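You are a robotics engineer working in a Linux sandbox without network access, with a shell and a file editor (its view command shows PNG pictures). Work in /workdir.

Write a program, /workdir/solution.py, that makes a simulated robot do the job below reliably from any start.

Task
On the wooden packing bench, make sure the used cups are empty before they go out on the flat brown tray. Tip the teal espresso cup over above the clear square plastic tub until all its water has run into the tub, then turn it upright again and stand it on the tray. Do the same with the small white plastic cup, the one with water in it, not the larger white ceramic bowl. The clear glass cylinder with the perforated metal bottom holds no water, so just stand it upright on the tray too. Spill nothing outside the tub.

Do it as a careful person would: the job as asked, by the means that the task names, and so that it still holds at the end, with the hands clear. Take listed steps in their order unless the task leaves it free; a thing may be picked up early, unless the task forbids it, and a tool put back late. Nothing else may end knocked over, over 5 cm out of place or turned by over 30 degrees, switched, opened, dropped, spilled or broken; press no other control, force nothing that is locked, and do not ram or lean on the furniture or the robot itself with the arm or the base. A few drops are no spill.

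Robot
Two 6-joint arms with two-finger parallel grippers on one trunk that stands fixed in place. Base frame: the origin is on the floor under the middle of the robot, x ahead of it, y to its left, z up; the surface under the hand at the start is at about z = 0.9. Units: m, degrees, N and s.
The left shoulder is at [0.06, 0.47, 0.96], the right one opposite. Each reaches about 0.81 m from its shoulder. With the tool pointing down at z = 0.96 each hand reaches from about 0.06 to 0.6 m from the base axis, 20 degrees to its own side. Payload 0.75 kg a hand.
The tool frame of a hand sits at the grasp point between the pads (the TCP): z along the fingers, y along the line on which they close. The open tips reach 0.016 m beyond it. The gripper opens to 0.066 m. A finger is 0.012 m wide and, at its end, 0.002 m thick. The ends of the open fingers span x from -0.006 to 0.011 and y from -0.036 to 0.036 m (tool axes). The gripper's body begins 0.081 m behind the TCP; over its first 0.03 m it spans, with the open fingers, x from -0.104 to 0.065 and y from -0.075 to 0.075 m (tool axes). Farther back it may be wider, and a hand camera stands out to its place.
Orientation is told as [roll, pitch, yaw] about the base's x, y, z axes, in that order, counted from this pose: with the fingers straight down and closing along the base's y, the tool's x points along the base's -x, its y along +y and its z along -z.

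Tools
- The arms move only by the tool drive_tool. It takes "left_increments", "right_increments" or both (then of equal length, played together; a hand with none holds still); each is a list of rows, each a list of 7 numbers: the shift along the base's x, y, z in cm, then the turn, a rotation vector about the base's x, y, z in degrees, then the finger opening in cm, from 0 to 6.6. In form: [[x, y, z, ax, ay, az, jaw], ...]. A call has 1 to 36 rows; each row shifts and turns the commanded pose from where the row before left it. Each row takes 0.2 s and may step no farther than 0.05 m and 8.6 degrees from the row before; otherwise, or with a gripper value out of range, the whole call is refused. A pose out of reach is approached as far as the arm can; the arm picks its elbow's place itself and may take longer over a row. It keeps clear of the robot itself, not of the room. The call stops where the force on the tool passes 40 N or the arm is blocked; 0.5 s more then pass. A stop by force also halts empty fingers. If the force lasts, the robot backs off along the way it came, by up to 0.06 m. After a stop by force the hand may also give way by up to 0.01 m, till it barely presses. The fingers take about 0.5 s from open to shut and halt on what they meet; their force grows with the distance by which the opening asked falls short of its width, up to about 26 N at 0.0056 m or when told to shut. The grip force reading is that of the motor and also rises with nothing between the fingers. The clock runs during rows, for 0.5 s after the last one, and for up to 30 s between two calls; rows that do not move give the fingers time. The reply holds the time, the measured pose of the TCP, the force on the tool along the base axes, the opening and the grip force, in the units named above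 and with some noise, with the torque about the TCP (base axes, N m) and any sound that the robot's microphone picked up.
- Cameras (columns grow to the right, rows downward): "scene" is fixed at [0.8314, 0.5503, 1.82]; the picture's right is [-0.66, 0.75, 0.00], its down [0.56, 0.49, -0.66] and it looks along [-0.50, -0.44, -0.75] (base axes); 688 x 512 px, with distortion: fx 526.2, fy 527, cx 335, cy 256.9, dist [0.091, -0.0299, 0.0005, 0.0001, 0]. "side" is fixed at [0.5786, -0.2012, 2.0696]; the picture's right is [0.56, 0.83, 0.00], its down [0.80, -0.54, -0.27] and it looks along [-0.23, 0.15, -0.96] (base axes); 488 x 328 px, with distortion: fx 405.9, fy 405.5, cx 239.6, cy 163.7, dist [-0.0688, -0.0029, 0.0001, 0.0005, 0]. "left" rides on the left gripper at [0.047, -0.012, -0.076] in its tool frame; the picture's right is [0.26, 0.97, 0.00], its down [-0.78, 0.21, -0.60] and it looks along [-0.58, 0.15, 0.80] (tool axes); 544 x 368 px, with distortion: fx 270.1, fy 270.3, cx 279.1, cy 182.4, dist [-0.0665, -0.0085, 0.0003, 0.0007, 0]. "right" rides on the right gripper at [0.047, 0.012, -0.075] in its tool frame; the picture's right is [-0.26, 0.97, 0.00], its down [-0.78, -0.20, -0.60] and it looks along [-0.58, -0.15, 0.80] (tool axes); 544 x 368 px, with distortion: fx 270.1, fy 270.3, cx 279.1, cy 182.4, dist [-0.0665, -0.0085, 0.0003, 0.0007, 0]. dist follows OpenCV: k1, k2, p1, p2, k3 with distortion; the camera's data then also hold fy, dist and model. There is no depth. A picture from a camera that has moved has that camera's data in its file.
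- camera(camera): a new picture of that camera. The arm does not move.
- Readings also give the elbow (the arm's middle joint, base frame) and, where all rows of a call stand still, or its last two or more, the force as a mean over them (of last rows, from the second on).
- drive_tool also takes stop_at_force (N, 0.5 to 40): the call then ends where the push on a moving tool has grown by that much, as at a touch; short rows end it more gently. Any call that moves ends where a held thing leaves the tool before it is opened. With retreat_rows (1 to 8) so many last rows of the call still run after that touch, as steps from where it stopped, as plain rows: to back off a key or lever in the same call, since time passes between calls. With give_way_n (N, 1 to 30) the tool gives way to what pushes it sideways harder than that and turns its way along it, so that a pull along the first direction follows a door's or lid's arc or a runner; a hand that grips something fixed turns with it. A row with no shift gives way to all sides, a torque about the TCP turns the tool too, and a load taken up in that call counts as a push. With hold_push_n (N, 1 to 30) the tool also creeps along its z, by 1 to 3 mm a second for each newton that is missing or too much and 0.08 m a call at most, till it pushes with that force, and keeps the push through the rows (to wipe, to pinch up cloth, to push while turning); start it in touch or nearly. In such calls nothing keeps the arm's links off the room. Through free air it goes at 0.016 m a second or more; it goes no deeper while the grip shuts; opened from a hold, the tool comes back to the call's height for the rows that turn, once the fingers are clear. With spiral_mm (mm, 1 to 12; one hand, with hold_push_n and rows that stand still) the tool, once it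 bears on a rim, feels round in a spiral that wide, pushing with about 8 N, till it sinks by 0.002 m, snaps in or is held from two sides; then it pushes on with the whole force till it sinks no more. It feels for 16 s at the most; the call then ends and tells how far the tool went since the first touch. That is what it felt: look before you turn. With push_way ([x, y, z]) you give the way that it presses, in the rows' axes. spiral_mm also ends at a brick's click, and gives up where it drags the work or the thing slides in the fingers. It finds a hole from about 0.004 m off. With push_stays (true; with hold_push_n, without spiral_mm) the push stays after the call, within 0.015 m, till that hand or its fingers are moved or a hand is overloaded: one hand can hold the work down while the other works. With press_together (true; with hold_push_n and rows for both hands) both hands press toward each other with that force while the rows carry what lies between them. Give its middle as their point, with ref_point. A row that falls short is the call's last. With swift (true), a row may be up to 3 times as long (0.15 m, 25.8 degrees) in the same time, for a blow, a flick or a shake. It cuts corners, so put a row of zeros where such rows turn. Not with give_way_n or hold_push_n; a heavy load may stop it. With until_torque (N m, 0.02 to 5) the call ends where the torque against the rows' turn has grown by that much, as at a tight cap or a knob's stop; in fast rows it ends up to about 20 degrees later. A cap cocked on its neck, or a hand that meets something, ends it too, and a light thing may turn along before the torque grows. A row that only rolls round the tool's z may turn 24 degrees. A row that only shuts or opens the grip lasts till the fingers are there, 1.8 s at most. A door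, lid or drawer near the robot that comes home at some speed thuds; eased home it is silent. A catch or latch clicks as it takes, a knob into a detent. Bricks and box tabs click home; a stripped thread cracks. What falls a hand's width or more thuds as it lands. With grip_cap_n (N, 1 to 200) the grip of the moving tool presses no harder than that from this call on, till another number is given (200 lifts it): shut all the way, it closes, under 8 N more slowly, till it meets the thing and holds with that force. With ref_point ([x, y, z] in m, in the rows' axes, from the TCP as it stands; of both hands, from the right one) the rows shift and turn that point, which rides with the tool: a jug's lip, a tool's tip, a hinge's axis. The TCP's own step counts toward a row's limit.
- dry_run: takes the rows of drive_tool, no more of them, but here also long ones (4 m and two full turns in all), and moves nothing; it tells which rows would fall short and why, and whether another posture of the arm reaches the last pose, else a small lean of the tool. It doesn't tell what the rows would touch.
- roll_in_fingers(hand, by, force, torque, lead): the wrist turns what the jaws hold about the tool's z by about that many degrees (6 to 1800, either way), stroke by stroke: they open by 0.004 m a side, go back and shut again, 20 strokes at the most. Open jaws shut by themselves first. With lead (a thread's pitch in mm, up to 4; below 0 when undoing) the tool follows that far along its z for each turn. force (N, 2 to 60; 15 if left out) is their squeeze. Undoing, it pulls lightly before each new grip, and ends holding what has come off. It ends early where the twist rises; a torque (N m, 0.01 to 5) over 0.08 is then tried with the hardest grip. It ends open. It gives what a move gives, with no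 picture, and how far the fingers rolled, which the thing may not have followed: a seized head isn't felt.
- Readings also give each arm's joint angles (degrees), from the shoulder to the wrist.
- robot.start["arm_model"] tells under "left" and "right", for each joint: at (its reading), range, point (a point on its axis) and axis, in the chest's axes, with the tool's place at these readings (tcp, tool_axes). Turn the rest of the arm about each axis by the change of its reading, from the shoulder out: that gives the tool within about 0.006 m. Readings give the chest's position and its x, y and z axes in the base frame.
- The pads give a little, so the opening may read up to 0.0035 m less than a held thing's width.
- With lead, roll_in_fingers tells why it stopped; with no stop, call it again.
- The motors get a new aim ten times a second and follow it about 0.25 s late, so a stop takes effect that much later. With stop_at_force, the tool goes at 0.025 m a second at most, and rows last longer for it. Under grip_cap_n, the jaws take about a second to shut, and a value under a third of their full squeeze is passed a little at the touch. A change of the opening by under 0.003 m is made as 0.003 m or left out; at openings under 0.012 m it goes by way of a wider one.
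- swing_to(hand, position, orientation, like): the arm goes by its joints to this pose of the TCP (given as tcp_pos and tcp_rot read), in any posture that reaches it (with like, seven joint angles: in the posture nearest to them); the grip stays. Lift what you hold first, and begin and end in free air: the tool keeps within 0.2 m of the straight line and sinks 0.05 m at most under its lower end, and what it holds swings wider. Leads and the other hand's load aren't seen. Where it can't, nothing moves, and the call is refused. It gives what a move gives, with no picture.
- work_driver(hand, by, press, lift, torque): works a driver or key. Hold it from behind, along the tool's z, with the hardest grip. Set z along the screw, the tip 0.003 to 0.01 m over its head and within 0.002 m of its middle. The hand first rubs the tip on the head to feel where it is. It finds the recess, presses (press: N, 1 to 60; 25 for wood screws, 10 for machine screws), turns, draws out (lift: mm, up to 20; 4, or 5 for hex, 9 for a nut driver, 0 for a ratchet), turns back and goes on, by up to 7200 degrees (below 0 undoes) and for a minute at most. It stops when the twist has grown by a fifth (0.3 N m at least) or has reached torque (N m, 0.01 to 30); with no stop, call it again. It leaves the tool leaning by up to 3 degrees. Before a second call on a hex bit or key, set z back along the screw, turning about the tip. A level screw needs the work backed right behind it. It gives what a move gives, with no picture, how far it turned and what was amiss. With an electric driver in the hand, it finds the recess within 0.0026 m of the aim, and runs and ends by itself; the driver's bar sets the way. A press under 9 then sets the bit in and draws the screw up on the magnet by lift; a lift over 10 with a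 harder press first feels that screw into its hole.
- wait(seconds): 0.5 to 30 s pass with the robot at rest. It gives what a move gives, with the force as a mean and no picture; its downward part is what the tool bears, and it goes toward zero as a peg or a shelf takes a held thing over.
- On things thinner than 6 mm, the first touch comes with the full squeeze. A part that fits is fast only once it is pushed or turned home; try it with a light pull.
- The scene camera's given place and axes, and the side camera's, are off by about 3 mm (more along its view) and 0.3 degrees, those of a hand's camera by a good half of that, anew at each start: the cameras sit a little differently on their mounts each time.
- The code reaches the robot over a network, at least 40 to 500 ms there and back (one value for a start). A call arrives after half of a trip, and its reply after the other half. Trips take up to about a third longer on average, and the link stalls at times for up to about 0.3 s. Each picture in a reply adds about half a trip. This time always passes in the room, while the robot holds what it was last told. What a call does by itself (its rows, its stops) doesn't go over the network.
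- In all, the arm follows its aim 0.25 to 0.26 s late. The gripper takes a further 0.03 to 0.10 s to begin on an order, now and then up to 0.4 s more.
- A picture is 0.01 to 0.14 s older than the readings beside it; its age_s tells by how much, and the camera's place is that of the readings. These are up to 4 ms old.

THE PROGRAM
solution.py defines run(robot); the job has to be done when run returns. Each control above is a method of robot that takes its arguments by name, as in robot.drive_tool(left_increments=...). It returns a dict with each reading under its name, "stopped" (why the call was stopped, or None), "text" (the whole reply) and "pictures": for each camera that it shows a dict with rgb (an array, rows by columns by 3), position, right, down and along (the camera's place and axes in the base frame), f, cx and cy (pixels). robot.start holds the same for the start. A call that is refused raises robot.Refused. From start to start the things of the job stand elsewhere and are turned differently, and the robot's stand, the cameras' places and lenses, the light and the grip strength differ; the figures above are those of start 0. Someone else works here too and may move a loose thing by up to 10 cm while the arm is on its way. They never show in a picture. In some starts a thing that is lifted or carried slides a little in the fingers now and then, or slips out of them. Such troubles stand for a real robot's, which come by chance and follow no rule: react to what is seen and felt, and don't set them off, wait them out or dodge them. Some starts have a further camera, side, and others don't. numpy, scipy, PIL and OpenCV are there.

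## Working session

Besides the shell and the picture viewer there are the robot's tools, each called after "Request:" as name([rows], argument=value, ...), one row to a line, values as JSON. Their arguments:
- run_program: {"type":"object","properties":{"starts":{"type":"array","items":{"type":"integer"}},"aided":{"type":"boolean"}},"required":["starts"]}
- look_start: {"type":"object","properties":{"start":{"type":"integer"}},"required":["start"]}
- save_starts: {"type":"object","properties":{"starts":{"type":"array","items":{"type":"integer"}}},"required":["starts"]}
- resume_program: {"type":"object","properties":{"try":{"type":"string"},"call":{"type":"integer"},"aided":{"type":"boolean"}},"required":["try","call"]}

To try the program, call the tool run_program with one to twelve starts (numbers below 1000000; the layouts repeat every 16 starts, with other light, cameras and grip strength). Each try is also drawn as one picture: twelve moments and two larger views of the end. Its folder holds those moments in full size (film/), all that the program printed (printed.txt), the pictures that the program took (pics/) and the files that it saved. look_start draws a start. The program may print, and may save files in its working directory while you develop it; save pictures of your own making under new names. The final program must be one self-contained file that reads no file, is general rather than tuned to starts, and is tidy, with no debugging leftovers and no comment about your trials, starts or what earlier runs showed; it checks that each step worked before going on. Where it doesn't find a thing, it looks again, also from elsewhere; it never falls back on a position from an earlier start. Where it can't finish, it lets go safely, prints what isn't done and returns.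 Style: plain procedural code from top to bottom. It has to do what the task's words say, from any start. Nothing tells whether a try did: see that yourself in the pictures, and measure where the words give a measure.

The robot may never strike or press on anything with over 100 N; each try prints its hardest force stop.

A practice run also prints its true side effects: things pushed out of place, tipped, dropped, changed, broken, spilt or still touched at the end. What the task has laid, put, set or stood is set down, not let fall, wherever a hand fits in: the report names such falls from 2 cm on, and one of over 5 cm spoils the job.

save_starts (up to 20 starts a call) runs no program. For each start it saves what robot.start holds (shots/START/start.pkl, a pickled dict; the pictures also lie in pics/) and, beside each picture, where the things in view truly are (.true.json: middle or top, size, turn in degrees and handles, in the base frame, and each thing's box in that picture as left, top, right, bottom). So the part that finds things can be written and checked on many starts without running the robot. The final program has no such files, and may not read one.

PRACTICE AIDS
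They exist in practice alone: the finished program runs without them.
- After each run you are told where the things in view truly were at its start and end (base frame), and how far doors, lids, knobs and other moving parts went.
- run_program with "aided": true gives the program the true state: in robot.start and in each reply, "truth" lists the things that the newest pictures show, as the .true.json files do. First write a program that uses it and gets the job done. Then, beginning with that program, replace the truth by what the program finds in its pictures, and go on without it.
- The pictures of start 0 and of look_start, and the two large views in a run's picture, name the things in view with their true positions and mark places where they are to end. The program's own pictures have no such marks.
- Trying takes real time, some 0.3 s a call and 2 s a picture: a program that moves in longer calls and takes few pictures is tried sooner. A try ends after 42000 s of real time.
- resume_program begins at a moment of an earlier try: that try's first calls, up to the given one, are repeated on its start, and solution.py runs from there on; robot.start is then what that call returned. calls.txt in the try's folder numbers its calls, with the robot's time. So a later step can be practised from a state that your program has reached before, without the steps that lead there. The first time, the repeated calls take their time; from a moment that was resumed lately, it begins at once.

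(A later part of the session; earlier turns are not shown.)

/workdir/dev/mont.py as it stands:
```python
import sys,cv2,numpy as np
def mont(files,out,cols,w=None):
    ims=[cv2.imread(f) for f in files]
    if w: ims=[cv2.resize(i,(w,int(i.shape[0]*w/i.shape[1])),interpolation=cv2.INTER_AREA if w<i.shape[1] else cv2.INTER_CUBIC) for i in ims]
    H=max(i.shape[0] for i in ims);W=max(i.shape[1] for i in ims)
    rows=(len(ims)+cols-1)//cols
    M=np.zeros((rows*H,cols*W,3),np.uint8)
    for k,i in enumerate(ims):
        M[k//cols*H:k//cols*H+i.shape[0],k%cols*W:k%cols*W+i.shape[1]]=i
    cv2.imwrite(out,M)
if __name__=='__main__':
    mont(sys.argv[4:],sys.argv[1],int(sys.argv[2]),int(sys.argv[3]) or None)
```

Request:
run_program(starts=[0], aided=true)

```text
start 0: the program crashed; ended at 26 s after 23 calls; force stops 0; side effects: none; picture: runs/003_start0/film.png
truly, at the start (base frame, m): espresso cup middle [0.282, -0.254, 0.928], turned 96.0 degrees; food tub middle [0.463, -0.11, 0.947], turned 90.0 degrees; serving tray middle [0.38, 0.17, 0.908], turned 90.0 degrees; powder measure middle [0.402, -0.35, 0.923], turned -29.0 degrees; grounds cylinder middle [0.41, 0.53, 0.942], turned 100.0 degrees; passed stamp middle [0.55, -0.375, 0.935], turned -90.0 degrees; bench brush middle [0.55, 0.52, 0.907], turned -82.0 degrees; probe thermometer middle [0.549, 0.293, 0.909], turned -100.0 degrees; decaf stamp middle [0.55, -0.3, 0.935], turned -90.0 degrees; cupping bowl middle [0.58, 0.71, 0.931], turned -90.0 degrees; ink pad middle [0.67, -0.42, 0.908], turned -90.0 degrees
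truly, at the end (base frame, m): espresso cup middle [0.282, -0.254, 0.928], turned 96.0 degrees; food tub middle [0.463, -0.11, 0.947], turned 90.0 degrees; serving tray middle [0.38, 0.17, 0.908], turned 90.0 degrees; powder measure middle [0.402, -0.35, 0.923], turned -29.0 degrees; grounds cylinder middle [0.41, 0.53, 0.942], turned 100.0 degrees; decaf stamp middle [0.55, -0.3, 0.935], turned -90.0 degrees; passed stamp middle [0.55, -0.375, 0.935], turned -90.0 degrees; index card middle [0.58, -0.14, 0.901], turned -87.0 degrees; bench brush middle [0.55, 0.52, 0.907], turned -82.0 degrees; probe thermometer middle [0.549, 0.293, 0.909], turned -100.0 degrees; ink pad middle [0.67, -0.42, 0.908], turned -90.0 degrees; index card middle [0.69, -0.14, 0.901], turned -84.0 degrees; caddy tin middle [0.69, -0.02, 0.96], turned -90.0 degrees; cupping bowl middle [0.58, 0.71, 0.931], turned -90.0 degrees
truly, parts that move: sealer jaw turns from -24 (shut) to 0 (open) degrees: -24 at the start, -24 to -24 on the way, -24 at the end
 [-0.1, 0.0, 0.1] [-2.8, -0.4, 0.4] 0.03 0.1 [0.7, -0.7, 0.0, 71.7, -0.1, 109.0, 0.5] None []
z+2mm 10.5 [0.3994, -0.4657, 1.1591] [-0.1, 0.0, 0.1] [-13.0, -0.6, -11.6] 0.03 0.0 [0.8, -0.7, 0.0, 71.6, -0.1, 109.1, 0.6] None []
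z+2mm 11.3 [0.3991, -0.4655, 1.161] [-0.1, -0.1, 0.1] [-12.8, -0.9, -12.3] 0.03 0.0 [0.8, -0.7, 0.0, 71.2, -0.2, 109.4, 0.6] None []
z+2mm 12.1 [0.3986, -0.4656, 1.1646] [-0.1, -0.3, 0.1] [-13.1, -0.4, -13.1] 0.03 0.1 [0.8, -0.6, 0.0, 70.4, -0.2, 110.0, 0.6] None []
z+2mm 12.9 [0.3991, -0.4655, 1.165] [-0.1, -0.2, 0.1] [-12.7, -0.4, -12.8] 0.03 0.0 [0.8, -0.4, 0.0, 70.1, -0.2, 110.2, 0.6] None []
z+2mm 13.6 [0.3992, -0.4654, 1.168] [-0.1, -0.2, 0.1] [-13.5, -1.1, -12.0] 0.03 0.1 [0.8, -0.2, 0.0, 69.1, -0.2, 110.9, 0.6] None []
z-2mm 14.4 [0.3992, -0.4655, 1.1686] [-0.1, -0.2, 0.1] [-5.0, -0.7, -2.0] 0.03 0.0 [0.8, -0.1, 0.0, 68.9, -0.2, 111.0, 0.6] None []
z-2mm 15.2 [0.4001, -0.4655, 1.1659] [-0.2, -0.1, 0.2] [2.1, -1.0, 7.8] 0.03 0.0 [0.9, -0.1, 0.0, 69.5, -0.2, 110.5, 0.6] None []
z-2mm 16.0 [0.4007, -0.4654, 1.1626] [-0.2, 0.1, 0.2] [6.1, -0.8, 8.5] 0.03 0.0 [0.9, -0.1, 0.0, 70.1, -0.2, 110.1, 0.6] None []
z-2mm 16.8 [0.4012, -0.4655, 1.1591] [-0.2, 0.3, 0.2] [6.5, -0.4, 7.9] 0.03 0.0 [0.9, -0.1, 0.0, 70.8, -0.2, 109.6, 0.6] None []
z-2mm 17.6 [0.4012, -0.4655, 1.158] [-0.2, 0.4, 0.2] [5.6, -0.8, 9.0] 0.03 0.1 [0.9, -0.1, 0.0, 71.0, -0.2, 109.5, 0.6] None []
x+15 z-10 20.2 [0.5471, -0.4647, 1.0546] [-0.2, 0.6, 0.2] [-21.4, -0.8, -8.1] 0.03 0.1 [0.7, 28.5, 0.0, 50.1, -0.2, 102.1, 0.5] None []
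wait 22.8 [0.5481, -0.4644, 1.0547] [-0.2, 0.5, 0.2] [-18.7, -0.4, -6.5] 0.03 0.0 [0.7, 28.6, 0.0, 49.9, -0.2, 102.0, 0.5] None []
pitch 25.4 [0.402, -0.261, 1.1477] [-2.1, -58.7, 1.7] [10.4, 9.5, 4.1] 0.03 0.1 [51.0, -16.4, 0.0, 109.0, -53.6, 56.5, 68.8] None []
Traceback (most recent call last):
  File "solution.py", line 19, in run
    r=robot.camera(camera='scene'); show('cam',r); print(r['text'])
                                    ~~~~^^^^^^^^^
  File "solution.py", line 4, in show
    print(tag,r['time_s'],r['right_tcp_pos'],r['right_tcp_rot'],r['right_contact_force'],r['right_finger_gap'],r['right_gripper_force'],r['right_joint angles'],r['stopped'],list(r.get('pictures',{})))
              ~^^^^^^^^^^
KeyError: 'time_s'
```

```bash
cd /workdir; ls -R runs/003_start0 | head -40; cat runs/003_start0/printed.txt; cat runs/003_start0/calls.txt
```

```text
runs/003_start0:
calls.txt
film
film.png
pics
printed.txt
solution.py

runs/003_start0/film:
00_0s.png
01_6s.png
02_6s.png
03_11s.png
04_11s.png
05_17s.png
06_17s.png
07_23s.png
08_23s.png
09_25s.png
10_25s.png
11_26s.png

runs/003_start0/pics:
000_left.json
000_left.png
000_right.json
000_right.png
000_scene.json
000_scene.png
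000_side.json
000_side.png
027_scene.json
027_scene.png
['stopped', 'text', 'time_s', 'left_tcp_pos', 'left_tcp_rot', 'left_contact_force', 'left_ft_torque', 'left_finger_gap', 'left_gripper_force', 'left_joint angles', 'left_elbow', 'right_tcp_pos', 'right_tcp_rot', 'right_contact_force', 'right_ft_torque', 'right_finger_gap', 'right_gripper_force', 'right_joint angles', 'right_elbow', 'chest position', 'chest axes', 'truth', 'pictures', 'arm_model']
['Refused', '__class__', '__delattr__', '__dict__', '__dir__', '__doc__', '__eq__', '__firstlineno__', '__format__', '__ge__', '__getattr__', '__getattribute__', '__getstate__', '__gt__', '__hash__', '__init__', '__init_subclass__', '__le__', '__lt__', '__module__', '__ne__', '__new__', '__reduce__', '__reduce_ex__', '__repr__', '__setattr__', '__sizeof__', '__static_attributes__', '__str__', '__subclasshook__', '__weakref__', '_answer', '_n', 'start']
x+10 2.6 [0.3988, -0.4706, 1.1579] [-0.1, 0.1, 0.2] [-13.8, 0.8, -12.2] 0.066 0.0 [0.0, -0.8, 0.0, 72.0, -0.1, 109.0, -0.3] None []
time_s: 2.6
left_tcp_pos: [0.3002, 0.4697, 1.1579]
left_tcp_rot: [0.1, 0.4, 0.1]
left_contact_force: [-1.2, 0.6, 0.0]
left_ft_torque: [-0.02, 0.12, 0.0]
left_finger_gap: 0.066
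left_gripper_force: 0.0
left_joint angles: [0.1, -19.3, 0.0, 90.8, -0.1, 108.9, 0.2]
left_elbow: [0.0171, 0.47, 1.2631]
right_tcp_pos: [0.3988, -0.4706, 1.1579]
right_tcp_rot: [-0.1, 0.1, 0.2]
right_contact_force: [-13.8, 0.8, -12.2]
right_ft_torque: [0.05, -0.44, 0.03]
right_finger_gap: 0.066
right_gripper_force: 0.0
right_joint angles: [0.0, -0.8, 0.0, 72.0, -0.1, 109.0, -0.3]
right_elbow: [0.115, -0.4699, 1.2612]
right joints allow a turn about the tool's z of: [170.0, -170.0]
chest position: [-0.0001, -0.0, 0.96]
chest axes: [[1.0, 0.0, 0.0], [0.0, 1.0, 0.0], [0.0, 0.0, 1.0]]
still 3.6 [0.3991, -0.4707, 1.1581] [-0.1, 0.0, 0.2] [-13.1, 0.7, -11.5] 0.066 0.0 [0.0, -0.8, 0.0, 71.9, -0.1, 109.0, -0.3] None []
still 4.6 [0.3992, -0.4707, 1.1583] [-0.1, 0.0, 0.1] [-12.3, 1.1, -8.6] 0.066 0.1 [0.0, -0.8, 0.0, 71.8, -0.1, 109.0, -0.3] None []
still 5.8 [0.3993, -0.4708, 1.1583] [-0.1, 0.0, 0.1] [-4.9, 0.2, -2.5] 0.03 0.0 [-0.1, -0.8, 0.0, 71.8, -0.1, 109.0, -0.3] None []
y+1mm 6.5 [0.3993, -0.4708, 1.1583] [-0.1, 0.0, 0.1] [-6.4, -0.5, -3.5] 0.03 0.1 [-0.1, -0.7, 0.0, 71.8, -0.1, 109.0, -0.3] None []
y+1mm 7.3 [0.3992, -0.4697, 1.1585] [-0.1, 0.0, 0.2] [-6.9, -1.2, -3.6] 0.03 0.0 [0.1, -0.7, 0.0, 71.8, -0.1, 109.0, -0.1] None []
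y+1mm 8.1 [0.3994, -0.4685, 1.1584] [-0.1, 0.0, 0.1] [-7.2, -1.3, -3.4] 0.03 0.1 [0.3, -0.7, 0.0, 71.8, -0.1, 109.0, 0.1] None []
y+1mm 8.9 [0.3996, -0.4669, 1.1584] [-0.1, 0.0, 0.1] [-7.7, -0.8, -4.6] 0.03 0.0 [0.6, -0.7, 0.0, 71.8, -0.1, 109.0, 0.4] None []
y+1mm 9.7 [0.3996, -0.4663, 1.1584] [-0.1, 0.0, 0.1] [-2.8, -0.4, 0.4] 0.03 0.1 [0.7, -0.7, 0.0, 71.7, -0.1, 109.0, 0.5] None []
z+2mm 10.5 [0.3994, -0.4657, 1.1591] [-0.1, 0.0, 0.1] [-13.0, -0.6, -11.6] 0.03 0.0 [0.8, -0.7, 0.0, 71.6, -0.1, 109.1, 0.6] None []
z+2mm 11.3 [0.3991, -0.4655, 1.161] [-0.1, -0.1, 0.1] [-12.8, -0.9, -12.3] 0.03 0.0 [0.8, -0.7, 0.0, 71.2, -0.2, 109.4, 0.6] None []
z+2mm 12.1 [0.3986, -0.4656, 1.1646] [-0.1, -0.3, 0.1] [-13.1, -0.4, -13.1] 0.03 0.1 [0.8, -0.6, 0.0, 70.4, -0.2, 110.0, 0.6] None []
z+2mm 12.9 [0.3991, -0.4655, 1.165] [-0.1, -0.2, 0.1] [-12.7, -0.4, -12.8] 0.03 0.0 [0.8, -0.4, 0.0, 70.1, -0.2, 110.2, 0.6] None []
z+2mm 13.6 [0.3992, -0.4654, 1.168] [-0.1, -0.2, 0.1] [-13.5, -1.1, -12.0] 0.03 0.1 [0.8, -0.2, 0.0, 69.1, -0.2, 110.9, 0.6] None []
z-2mm 14.4 [0.3992, -0.4655, 1.1686] [-0.1, -0.2, 0.1] [-5.0, -0.7, -2.0] 0.03 0.0 [0.8, -0.1, 0.0, 68.9, -0.2, 111.0, 0.6] None []
z-2mm 15.2 [0.4001, -0.4655, 1.1659] [-0.2, -0.1, 0.2] [2.1, -1.0, 7.8] 0.03 0.0 [0.9, -0.1, 0.0, 69.5, -0.2, 110.5, 0.6] None []
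z-2mm 16.0 [0.4007, -0.4654, 1.1626] [-0.2, 0.1, 0.2] [6.1, -0.8, 8.5] 0.03 0.0 [0.9, -0.1, 0.0, 70.1, -0.2, 110.1, 0.6] None []
z-2mm 16.8 [0.4012, -0.4655, 1.1591] [-0.2, 0.3, 0.2] [6.5, -0.4, 7.9] 0.03 0.0 [0.9, -0.1, 0.0, 70.8, -0.2, 109.6, 0.6] None []
z-2mm 17.6 [0.4012, -0.4655, 1.158] [-0.2, 0.4, 0.2] [5.6, -0.8, 9.0] 0.03 0.1 [0.9, -0.1, 0.0, 71.0, -0.2, 109.5, 0.6] None []
x+15 z-10 20.2 [0.5471, -0.4647, 1.0546] [-0.2, 0.6, 0.2] [-21.4, -0.8, -8.1] 0.03 0.1 [0.7, 28.5, 0.0, 50.1, -0.2, 102.1, 0.5] None []
wait 22.8 [0.5481, -0.4644, 1.0547] [-0.2, 0.5, 0.2] [-18.7, -0.4, -6.5] 0.03 0.0 [0.7, 28.6, 0.0, 49.9, -0.2, 102.0, 0.5] None []
pitch 25.4 [0.402, -0.261, 1.1477] [-2.1, -58.7, 1.7] [10.4, 9.5, 4.1] 0.03 0.1 [51.0, -16.4, 0.0, 109.0, -53.6, 56.5, 68.8] None []
Traceback (most recent call last):
  File "solution.py", line 19, in run
    r=robot.camera(camera='scene'); show('cam',r); print(r['text'])
                                    ~~~~^^^^^^^^^
  File "solution.py", line 4, in show
    print(tag,r['time_s'],r['right_tcp_pos'],r['right_tcp_rot'],r['right_contact_force'],r['right_finger_gap'],r['right_gripper_force'],r['right_joint angles'],r['stopped'],list(r.get('pictures',{})))
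              ~^^^^^^^^^^
KeyError: 'time_s'
1 2.6 s drive_tool
2 3.6 s drive_tool
3 4.6 s drive_tool
4 5.8 s drive_tool
5 6.5 s drive_tool
6 7.3 s drive_tool
7 8.1 s drive_tool
8 8.9 s drive_tool
9 9.7 s drive_tool
10 10.5 s drive_tool
11 11.3 s drive_tool
12 12.1 s drive_tool
13 12.9 s drive_tool
14 13.6 s drive_tool
15 14.4 s drive_tool
16 15.2 s drive_tool
17 16.0 s drive_tool
18 16.8 s drive_tool
19 17.6 s drive_tool
20 20.2 s drive_tool
21 22.8 s wait
22 25.4 s drive_tool
23 25.4 s camera
```

View /workdir/runs/003_start0/film.png

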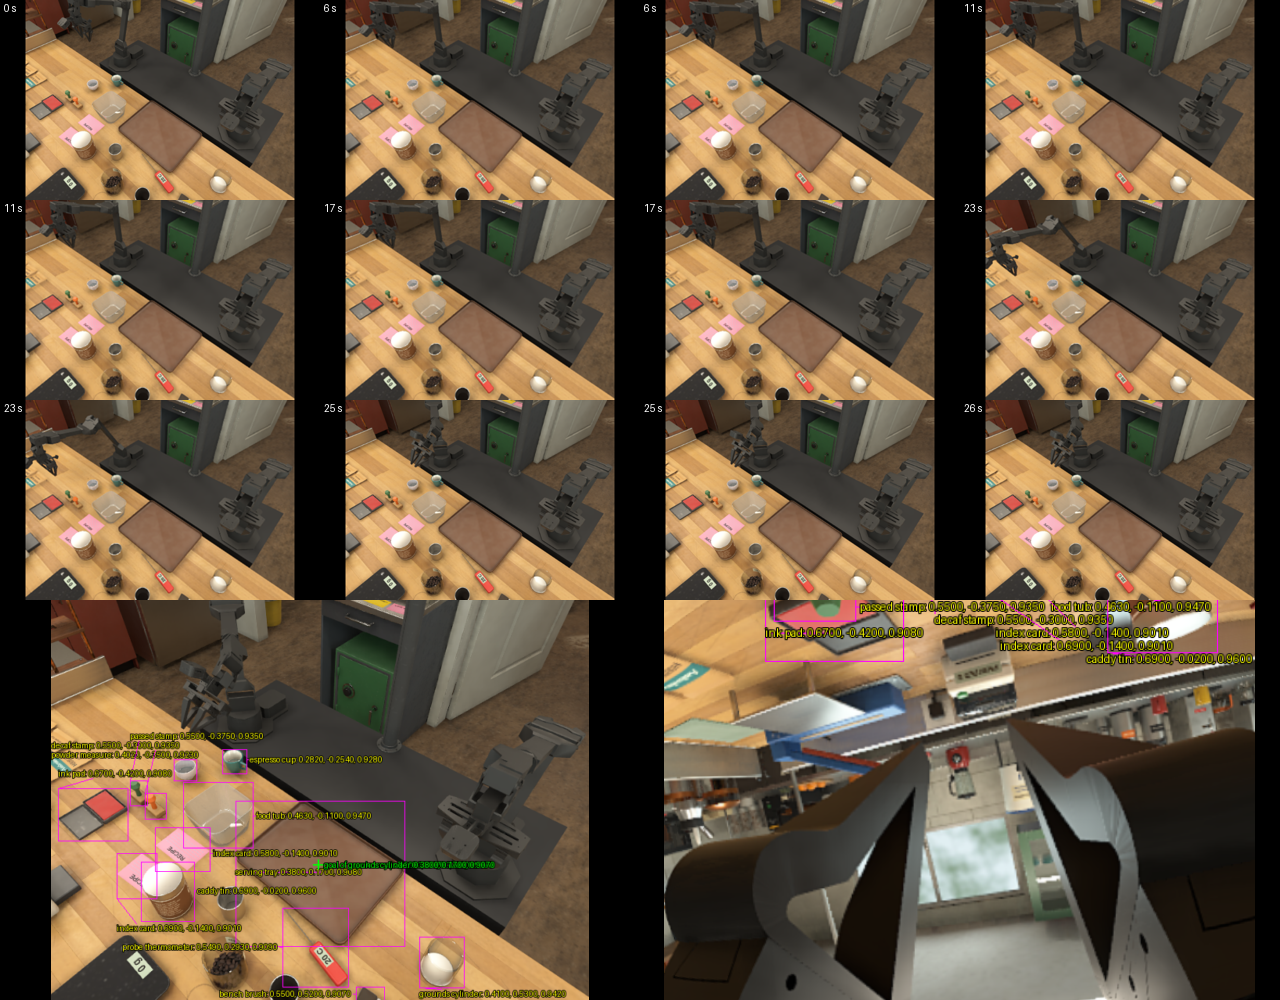

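```bash
cd /workdir; cat > dev/hc.py <<'E'
import pickle,numpy as np
from scipy.spatial.transform import Rotation as Ro
np.set_printoptions(precision=3,suppress=True)
D=np.diag([-1,1,-1.])
for s in range(36):
    d=pickle.load(open(f'shots/{s}/start.pkl','rb'))
    o=[]
    for h in ('right','left'):
        R=Ro.from_euler('xyz',d[h+'_tcp_rot'],degrees=True).as_matrix()@D
        p=d['pictures'][h]
        o+=[R.T@(p['position']-d[h+'_tcp_pos']),R.T@p['along'],p['f'],p['rgb'].shape[:2]]
    print(s,*o, list(d['pictures']))
E
python3 dev/hc.py; python3 dev/mont.py dev/m1.png 4 0 shots/{0,1,2,3,4,5,6,7,8,9,10,11,12,13,14,15}/pics/000_right.png;  python3 dev/mont.py dev/m2.png 4 0 shots/{0,1,2,3,4,5,6,7,8,9,10,11,12,13,14,15}/pics/000_side.png
```

```text
0 [ 0.047  0.012 -0.074] [-0.578 -0.153  0.802] 270.1 (368, 544) [ 0.047 -0.012 -0.075] [-0.577  0.152  0.803] 270.1 (368, 544) ['scene', 'right', 'left', 'side']
1 [ 0.047  0.012 -0.075] [-0.576 -0.154  0.803] 270.1 (368, 544) [ 0.047 -0.012 -0.075] [-0.577  0.151  0.803] 270.1 (368, 544) ['scene', 'right', 'left', 'side']
2 [ 0.046  0.012 -0.075] [-0.577 -0.152  0.802] 270.1 (368, 544) [ 0.048 -0.013 -0.075] [-0.578  0.153  0.802] 270.1 (368, 544) ['scene', 'right', 'left', 'side']
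3 [ 0.047  0.013 -0.075] [-0.578 -0.151  0.802] 270.1 (368, 544) [ 0.047 -0.013 -0.075] [-0.577  0.154  0.802] 270.1 (368, 544) ['scene', 'right', 'left', 'side']
4 [ 0.047  0.013 -0.075] [-0.578 -0.154  0.801] 270.1 (368, 544) [ 0.048 -0.012 -0.076] [-0.577  0.152  0.802] 270.1 (368, 544) ['scene', 'right', 'left', 'side']
5 [ 0.047  0.013 -0.075] [-0.577 -0.152  0.802] 270.1 (368, 544) [ 0.047 -0.013 -0.075] [-0.578  0.154  0.802] 270.1 (368, 544) ['scene', 'right', 'left', 'side']
6 [ 0.048  0.012 -0.075] [-0.578 -0.153  0.802] 270.1 (368, 544) [ 0.047 -0.012 -0.075] [-0.577  0.153  0.802] 270.1 (368, 544) ['scene', 'right', 'left', 'side']
7 [ 0.046  0.013 -0.075] [-0.576 -0.154  0.803] 270.1 (368, 544) [ 0.048 -0.013 -0.075] [-0.575  0.152  0.804] 270.1 (368, 544) ['scene', 'right', 'left', 'side']
8 [ 0.047  0.012 -0.075] [-0.576 -0.153  0.803] 270.1 (368, 544) [ 0.047 -0.012 -0.076] [-0.577  0.152  0.803] 270.1 (368, 544) ['scene', 'right', 'left', 'side']
9 [ 0.047  0.012 -0.075] [-0.576 -0.151  0.803] 270.1 (368, 544) [ 0.047 -0.013 -0.075] [-0.577  0.153  0.802] 270.1 (368, 544) ['scene', 'right', 'left', 'side']
10 [ 0.046  0.013 -0.075] [-0.577 -0.153  0.802] 270.1 (368, 544) [ 0.048 -0.013 -0.075] [-0.576  0.153  0.803] 270.1 (368, 544) ['scene', 'right', 'left', 'side']
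11 [ 0.047  0.013 -0.075] [-0.577 -0.151  0.803] 270.1 (368, 544) [ 0.048 -0.013 -0.076] [-0.577  0.155  0.802] 270.1 (368, 544) ['scene', 'right', 'left', 'side']
12 [ 0.046  0.012 -0.075] [-0.575 -0.155  0.803] 270.1 (368, 544) [ 0.048 -0.012 -0.076] [-0.576  0.151  0.804] 270.1 (368, 544) ['scene', 'right', 'left', 'side']
13 [ 0.047  0.012 -0.075] [-0.577 -0.154  0.802] 270.1 (368, 544) [ 0.047 -0.012 -0.075] [-0.578  0.152  0.802] 270.1 (368, 544) ['scene', 'right', 'left', 'side']
14 [ 0.047  0.012 -0.075] [-0.576 -0.152  0.803] 270.1 (368, 544) [ 0.047 -0.012 -0.075] [-0.576  0.155  0.803] 270.1 (368, 544) ['scene', 'right', 'left', 'side']
15 [ 0.048  0.013 -0.075] [-0.576 -0.152  0.803] 270.1 (368, 544) [ 0.046 -0.012 -0.076] [-0.576  0.155  0.803] 270.1 (368, 544) ['scene', 'right', 'left', 'side']
16 [ 0.047  0.013 -0.074] [-0.577 -0.154  0.802] 270.1 (368, 544) [ 0.047 -0.013 -0.075] [-0.577  0.152  0.802] 270.1 (368, 544) ['scene', 'right', 'left', 'side']
17 [ 0.047  0.013 -0.074] [-0.578 -0.153  0.802] 270.1 (368, 544) [ 0.048 -0.013 -0.075] [-0.578  0.152  0.802] 270.1 (368, 544) ['scene', 'right', 'left', 'side']
18 [ 0.047  0.013 -0.075] [-0.577 -0.154  0.802] 270.1 (368, 544) [ 0.047 -0.013 -0.076] [-0.577  0.152  0.803] 270.1 (368, 544) ['scene', 'right', 'left', 'side']
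19 [ 0.047  0.013 -0.075] [-0.577 -0.153  0.802] 270.1 (368, 544) [ 0.047 -0.013 -0.075] [-0.577  0.152  0.802] 270.1 (368, 544) ['scene', 'right', 'left', 'side']
20 [ 0.048  0.012 -0.074] [-0.577 -0.153  0.802] 270.1 (368, 544) [ 0.046 -0.012 -0.076] [-0.576  0.152  0.803] 270.1 (368, 544) ['scene', 'right', 'left', 'side']
21 [ 0.046  0.012 -0.075] [-0.578 -0.152  0.802] 270.1 (368, 544) [ 0.048 -0.012 -0.075] [-0.577  0.154  0.802] 270.1 (368, 544) ['scene', 'right', 'left', 'side']
22 [ 0.047  0.013 -0.075] [-0.576 -0.152  0.803] 270.1 (368, 544) [ 0.047 -0.013 -0.075] [-0.576  0.153  0.803] 270.1 (368, 544) ['scene', 'right', 'left', 'side']
23 [ 0.046  0.013 -0.074] [-0.576 -0.154  0.803] 270.1 (368, 544) [ 0.048 -0.013 -0.076] [-0.575  0.152  0.804] 270.1 (368, 544) ['scene', 'right', 'left', 'side']
24 [ 0.048  0.013 -0.074] [-0.576 -0.153  0.803] 270.1 (368, 544) [ 0.046 -0.013 -0.075] [-0.577  0.152  0.803] 270.1 (368, 544) ['scene', 'right', 'left', 'side']
25 [ 0.047  0.012 -0.074] [-0.576 -0.153  0.803] 270.1 (368, 544) [ 0.048 -0.012 -0.075] [-0.577  0.151  0.802] 270.1 (368, 544) ['scene', 'right', 'left', 'side']
26 [ 0.047  0.013 -0.075] [-0.577 -0.154  0.802] 270.1 (368, 544) [ 0.047 -0.013 -0.076] [-0.576  0.153  0.803] 270.1 (368, 544) ['scene', 'right', 'left', 'side']
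27 [ 0.047  0.012 -0.075] [-0.577 -0.154  0.802] 270.1 (368, 544) [ 0.047 -0.012 -0.076] [-0.577  0.152  0.802] 270.1 (368, 544) ['scene', 'right', 'left', 'side']
28 [ 0.047  0.013 -0.075] [-0.578 -0.153  0.802] 270.1 (368, 544) [ 0.047 -0.013 -0.075] [-0.577  0.152  0.802] 270.1 (368, 544) ['scene', 'right', 'left', 'side']
29 [ 0.047  0.012 -0.075] [-0.577 -0.153  0.802] 270.1 (368, 544) [ 0.047 -0.013 -0.075] [-0.578  0.154  0.802] 270.1 (368, 544) ['scene', 'right', 'left', 'side']
30 [ 0.047  0.012 -0.075] [-0.577 -0.151  0.802] 270.1 (368, 544) [ 0.048 -0.012 -0.075] [-0.577  0.156  0.802] 270.1 (368, 544) ['scene', 'right', 'left', 'side']
31 [ 0.048  0.013 -0.074] [-0.575 -0.152  0.804] 270.1 (368, 544) [ 0.047 -0.013 -0.076] [-0.576  0.153  0.803] 270.1 (368, 544) ['scene', 'right', 'left', 'side']
32 [ 0.047  0.012 -0.074] [-0.578 -0.152  0.802] 270.1 (368, 544) [ 0.047 -0.012 -0.075] [-0.577  0.154  0.802] 270.1 (368, 544) ['scene', 'right', 'left', 'side']
33 [ 0.047  0.012 -0.075] [-0.576 -0.155  0.803] 270.1 (368, 544) [ 0.048 -0.012 -0.076] [-0.577  0.15   0.803] 270.1 (368, 544) ['scene', 'right', 'left', 'side']
34 [ 0.047  0.013 -0.075] [-0.578 -0.152  0.802] 270.1 (368, 544) [ 0.047 -0.013 -0.075] [-0.577  0.153  0.802] 270.1 (368, 544) ['scene', 'right', 'left', 'side']
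35 [ 0.047  0.013 -0.075] [-0.577 -0.153  0.803] 270.1 (368, 544) [ 0.047 -0.013 -0.076] [-0.576  0.152  0.803] 270.1 (368, 544) ['scene', 'right', 'left', 'side']
```

View /workdir/dev/m1.png

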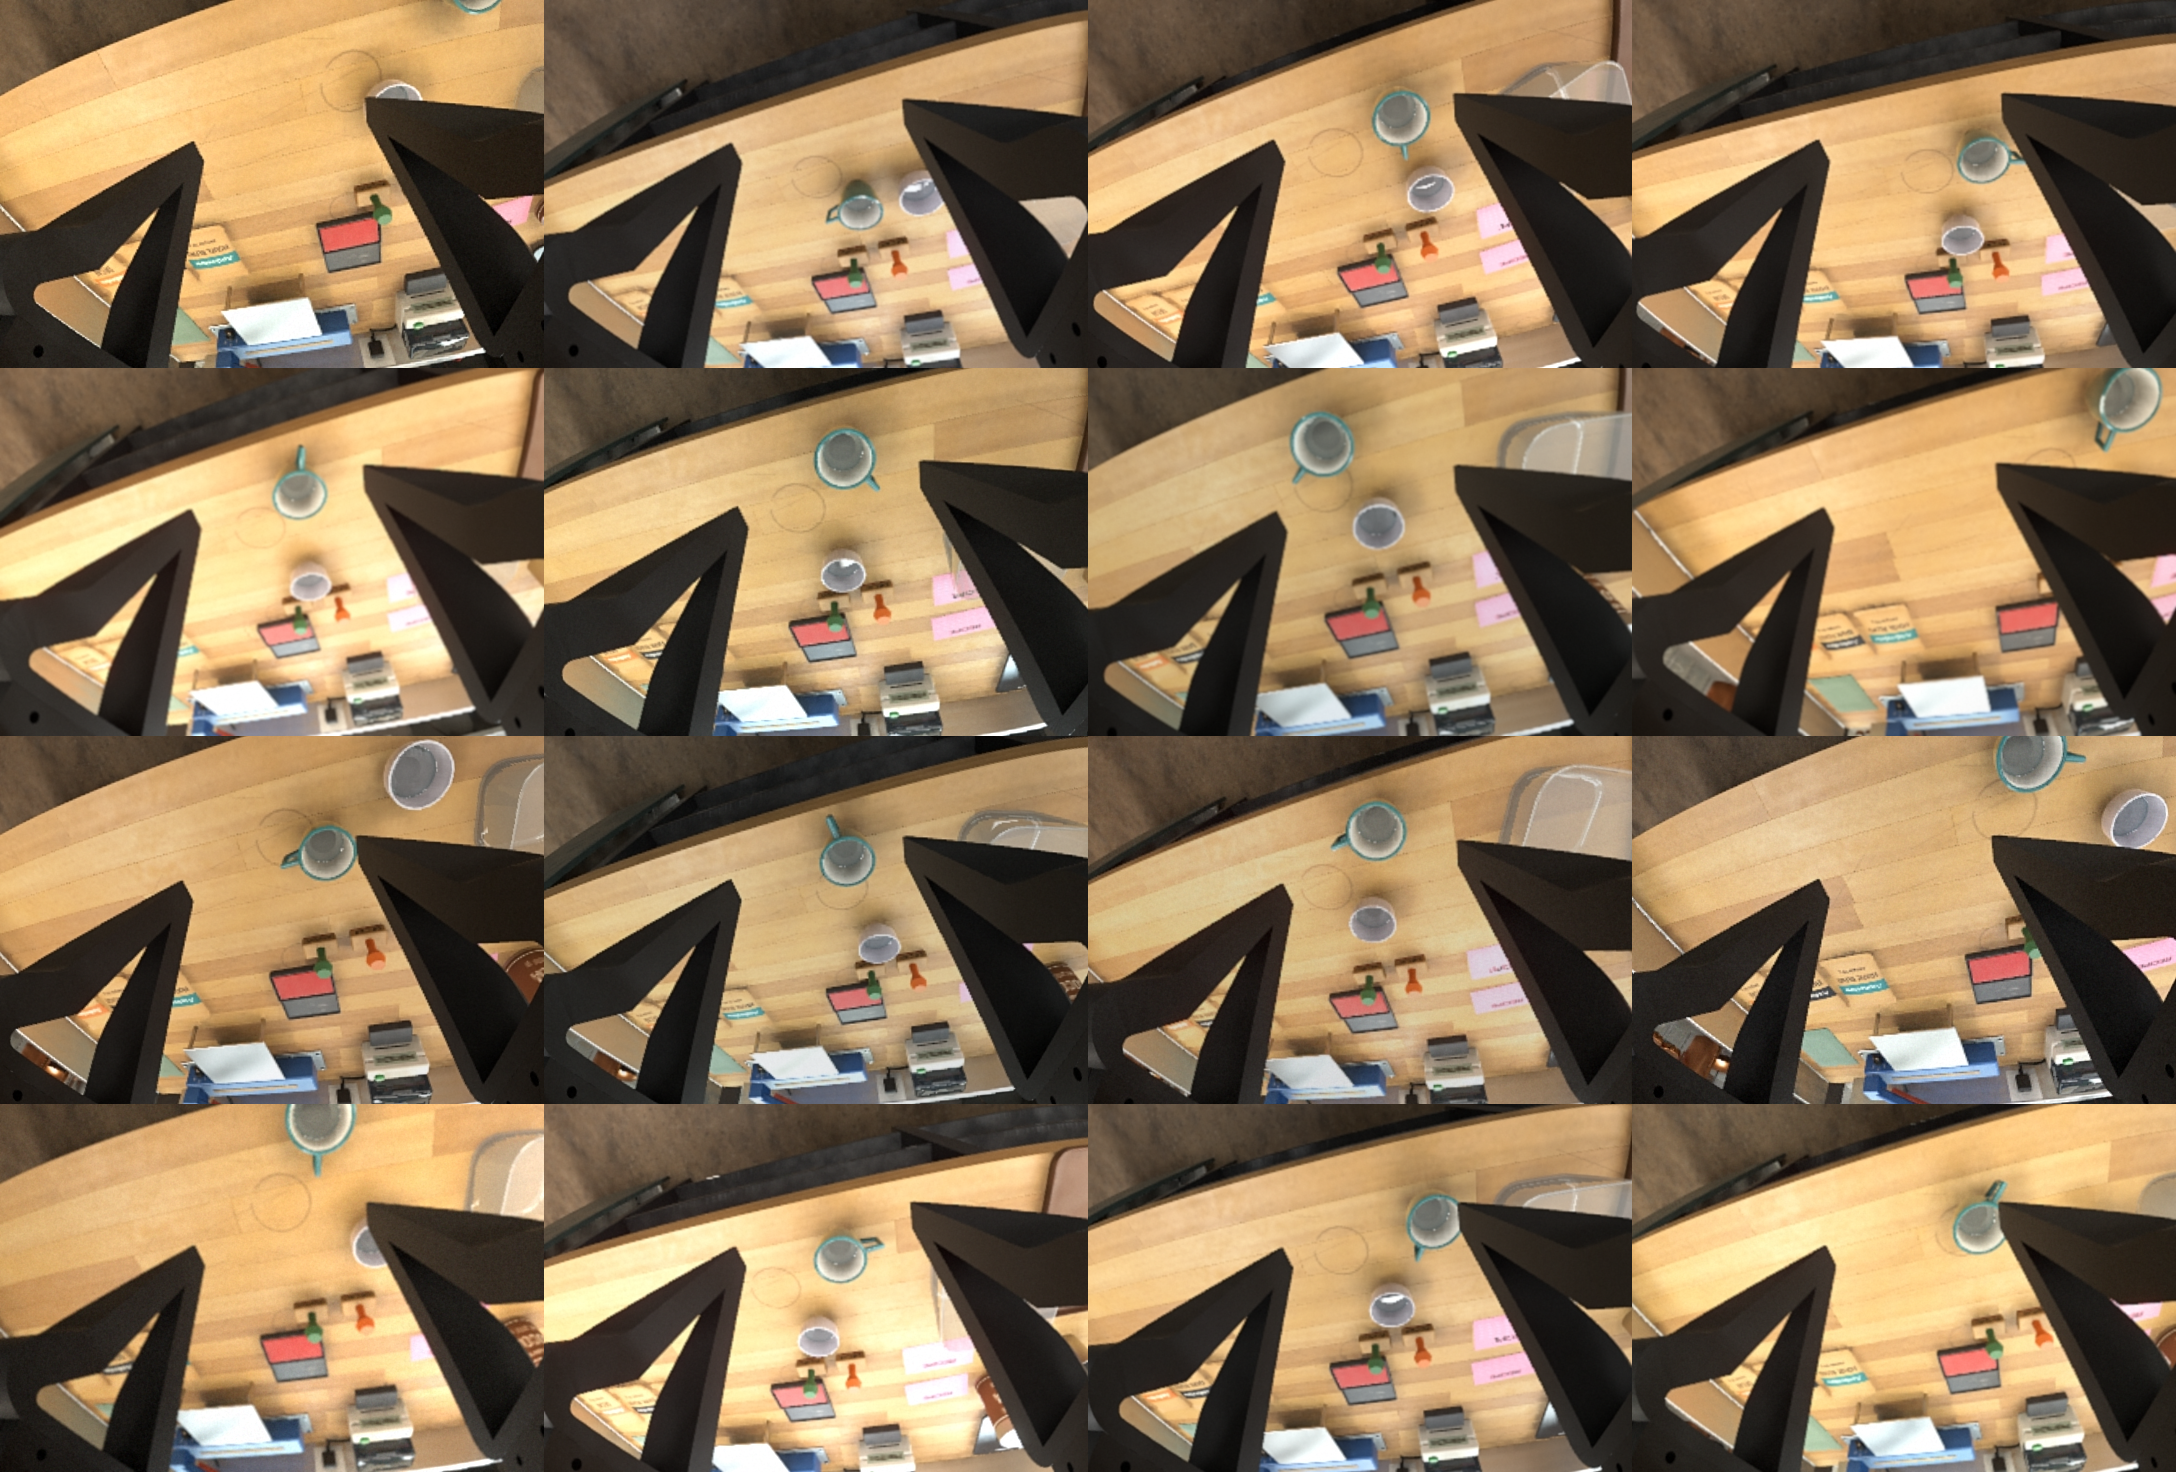

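View /workdir/dev/m2.png

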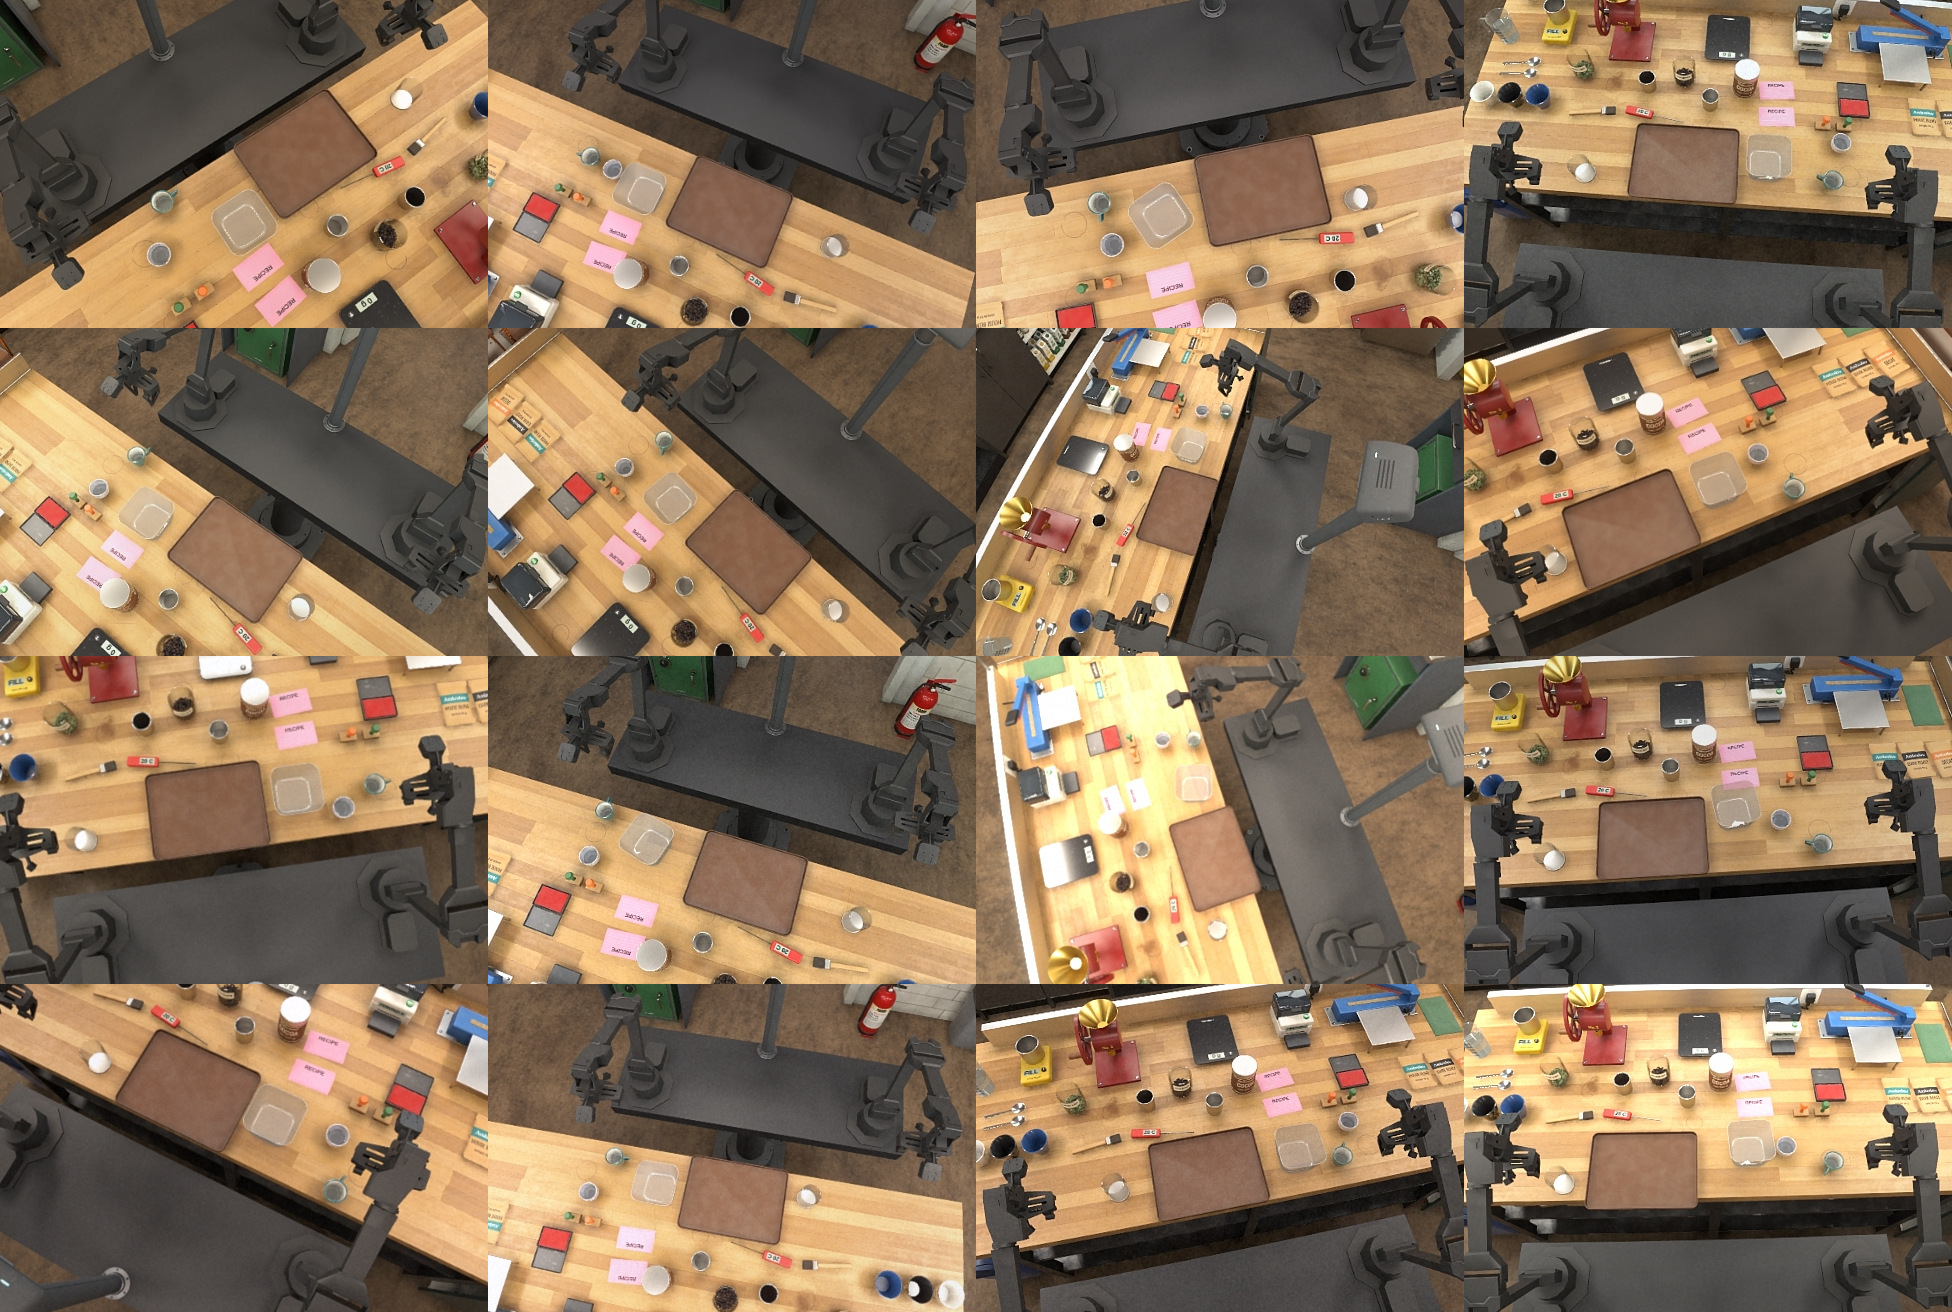

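```bash
cd /workdir; cat > dev/lib0.py <<'E'
import numpy as np, json, pickle
from scipy.spatial.transform import Rotation as Ro
from scipy.optimize import least_squares
np.set_printoptions(precision=4,suppress=True,linewidth=200)
D=np.diag([-1,1,-1.])
def camR(p): return np.array([p['right'],p['down'],p['along']],float)
def proj(p,X,R=None,c=None):
    R=camR(p) if R is None else R; c=np.array(p['position']) if c is None else c
    q=(X-c)@R.T; x=q[...,0]/q[...,2]; y=q[...,1]/q[...,2]
    k1,k2,p1,p2,k3=p['dist']; r=x*x+y*y; g=1+r*(k1+r*(k2+r*k3))
    return np.stack([p['f']*(x*g+2*p1*x*y+p2*(r+2*x*x))+p['cx'],p['fy']*(y*g+p1*(r+2*y*y)+2*p2*x*y)+p['cy']],-1)
def corners(t):
    s=np.array([[a,b,c] for a in(-.5,.5) for b in(-.5,.5) for c in(-.5,.5)])*t['size']
    return s@Ro.from_euler('z',t['yaw'],degrees=True).as_matrix().T+t['centre']
E
cat > dev/t1.py <<'E'
from lib0 import *
for s in (0,2,5):
  d=pickle.load(open(f'../shots/{s}/start.pkl','rb'))
  for cam in ('scene','right','left'):
    p=d['pictures'][cam]
    for t in json.load(open(f'../shots/{s}/pics/000_{cam}.true.json'))['things']:
        if 'box' in t:
            u=proj(p,corners(t)); print(s,cam,t['name'],t['box'],np.r_[u.min(0),u.max(0)].round(0))
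E
cd dev; python3 t1.py
```

```text
0 scene espresso cup [219, 191, 250, 222] [212. 188. 259. 233.]
0 scene food tub [169, 233, 258, 317] [161. 229. 266. 332.]
0 scene serving tray [236, 257, 452, 443] [230. 254. 453. 447.]
0 scene powder measure [157, 204, 186, 231] [153. 201. 189. 238.]
0 scene grounds cylinder [471, 431, 528, 496] [463. 422. 531. 503.]
0 scene passed stamp [101, 231, 123, 263] [ 90. 224. 127. 265.]
0 scene bench brush [390, 495, 426, 518] [386. 492. 498. 584.]
0 scene probe thermometer [296, 394, 380, 495] [288. 386. 379. 497.]
0 scene decaf stamp [120, 247, 147, 280] [110. 240. 147. 282.]
0 scene ink pad [9, 241, 98, 308] [  5. 241.  97. 309.]
0 right espresso cup [427, -70, 538, 25] [433. -59. 546.  23.]
0 right food tub [508, 44, 610, 134] [503.  57. 618. 199.]
0 right serving tray [423, -48, 592, 131] [-33973.    128.    604.  15982.]
0 right powder measure [363, 79, 423, 118] [359.  68. 445. 144.]
0 right passed stamp [354, 179, 393, 225] [360. 181. 413. 235.]
0 right ink pad [315, 212, 383, 274] [321. 213. 389. 279.]
0 left food tub [-49, 76, -2, 130] [ -49.   71. 2385.  718.]
0 left serving tray [-27, -127, 182, 146] [-49. -47. 476. 309.]
0 left grounds cylinder [273, 107, 336, 191] [271. 112. 342. 199.]
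0 left bench brush [217, 195, 322, 215] [215. 198. 322. 228.]
0 left probe thermometer [152, 186, 196, 213] [ 50. 149. 197. 218.]
0 left cupping bowl [350, 221, 378, 275] [334. 222. 410. 287.]
2 scene espresso cup [120, 250, 156, 283] [113. 246. 168. 293.]
2 scene food tub [125, 261, 213, 337] [122. 259. 225. 345.]
2 scene serving tray [181, 293, 412, 454] [180. 289. 417. 458.]
2 scene powder measure [85, 283, 120, 314] [ 81. 279. 132. 320.]
2 scene grounds cylinder [385, 403, 435, 478] [381. 397. 444. 484.]
2 scene decaf stamp [40, 303, 73, 341] [ 34. 296.  77. 341.]
2 scene passed stamp [16, 291, 48, 328] [ 10. 284.  52. 328.]
2 scene bench brush [378, 496, 425, 518] [380. 494. 507. 569.]
2 right espresso cup [284, 86, 343, 160] [291.  70. 352. 164.]
2 right food tub [411, 53, 547, 195] [378.  40. 562. 225.]
2 right serving tray [448, -89, 587, 137] [-1891.   -17.   588.  1158.]
2 right powder measure [318, 166, 367, 212] [313. 149. 376. 216.]
2 right decaf stamp [317, 217, 352, 262] [318. 213. 361. 264.]
2 right passed stamp [276, 228, 310, 274] [275. 221. 313. 272.]
2 left serving tray [-31, -35, 75, 210] [ -46.  -15. 1471.  734.]
2 left bench brush [127, 229, 222, 248] [121. 203. 227. 232.]
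2 left cupping bowl [255, 246, 307, 299] [250. 226. 314. 291.]
2 left cupping bowl [315, 249, 365, 302] [304. 237. 372. 298.]
5 scene espresso cup [144, 277, 175, 310] [145. 276. 183. 325.]
5 scene food tub [163, 299, 251, 379] [160. 298. 261. 392.]
5 scene serving tray [262, 299, 444, 417] [261. 298. 445. 421.]
5 scene powder measure [92, 329, 128, 361] [ 87. 327. 139. 373.]
5 scene grounds cylinder [500, 319, 545, 372] [501. 318. 548. 376.]
5 scene decaf stamp [96, 362, 131, 397] [ 89. 360. 133. 399.]
5 scene passed stamp [59, 357, 96, 392] [ 52. 355.  98. 395.]
5 scene bench brush [490, 438, 592, 460] [491. 438. 597. 464.]
5 scene cupping bowl [643, 444, 696, 508] [629. 441. 724. 521.]
5 right espresso cup [269, 58, 336, 124] [258.  44. 358. 149.]
5 right food tub [399, 165, 522, 234] [388.  91. 557. 239.]
5 right serving tray [482, -66, 587, 137] [-1891.   -16.   588.  1162.]
5 right powder measure [277, 181, 322, 225] [277. 174. 328. 230.]
5 right decaf stamp [317, 212, 351, 257] [318. 214. 361. 265.]
5 right passed stamp [274, 222, 307, 264] [275. 222. 313. 273.]
5 left serving tray [-25, -85, 106, 139] [ -46.  -16. 1527.  763.]
5 left grounds cylinder [100, 45, 195, 99] [112.  52. 207. 155.]
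5 left bench brush [141, 200, 219, 215] [121. 202. 227. 231.]
5 left cupping bowl [248, 223, 299, 275] [250. 225. 314. 290.]
5 left cupping bowl [305, 233, 356, 283] [304. 235. 372. 297.]
```

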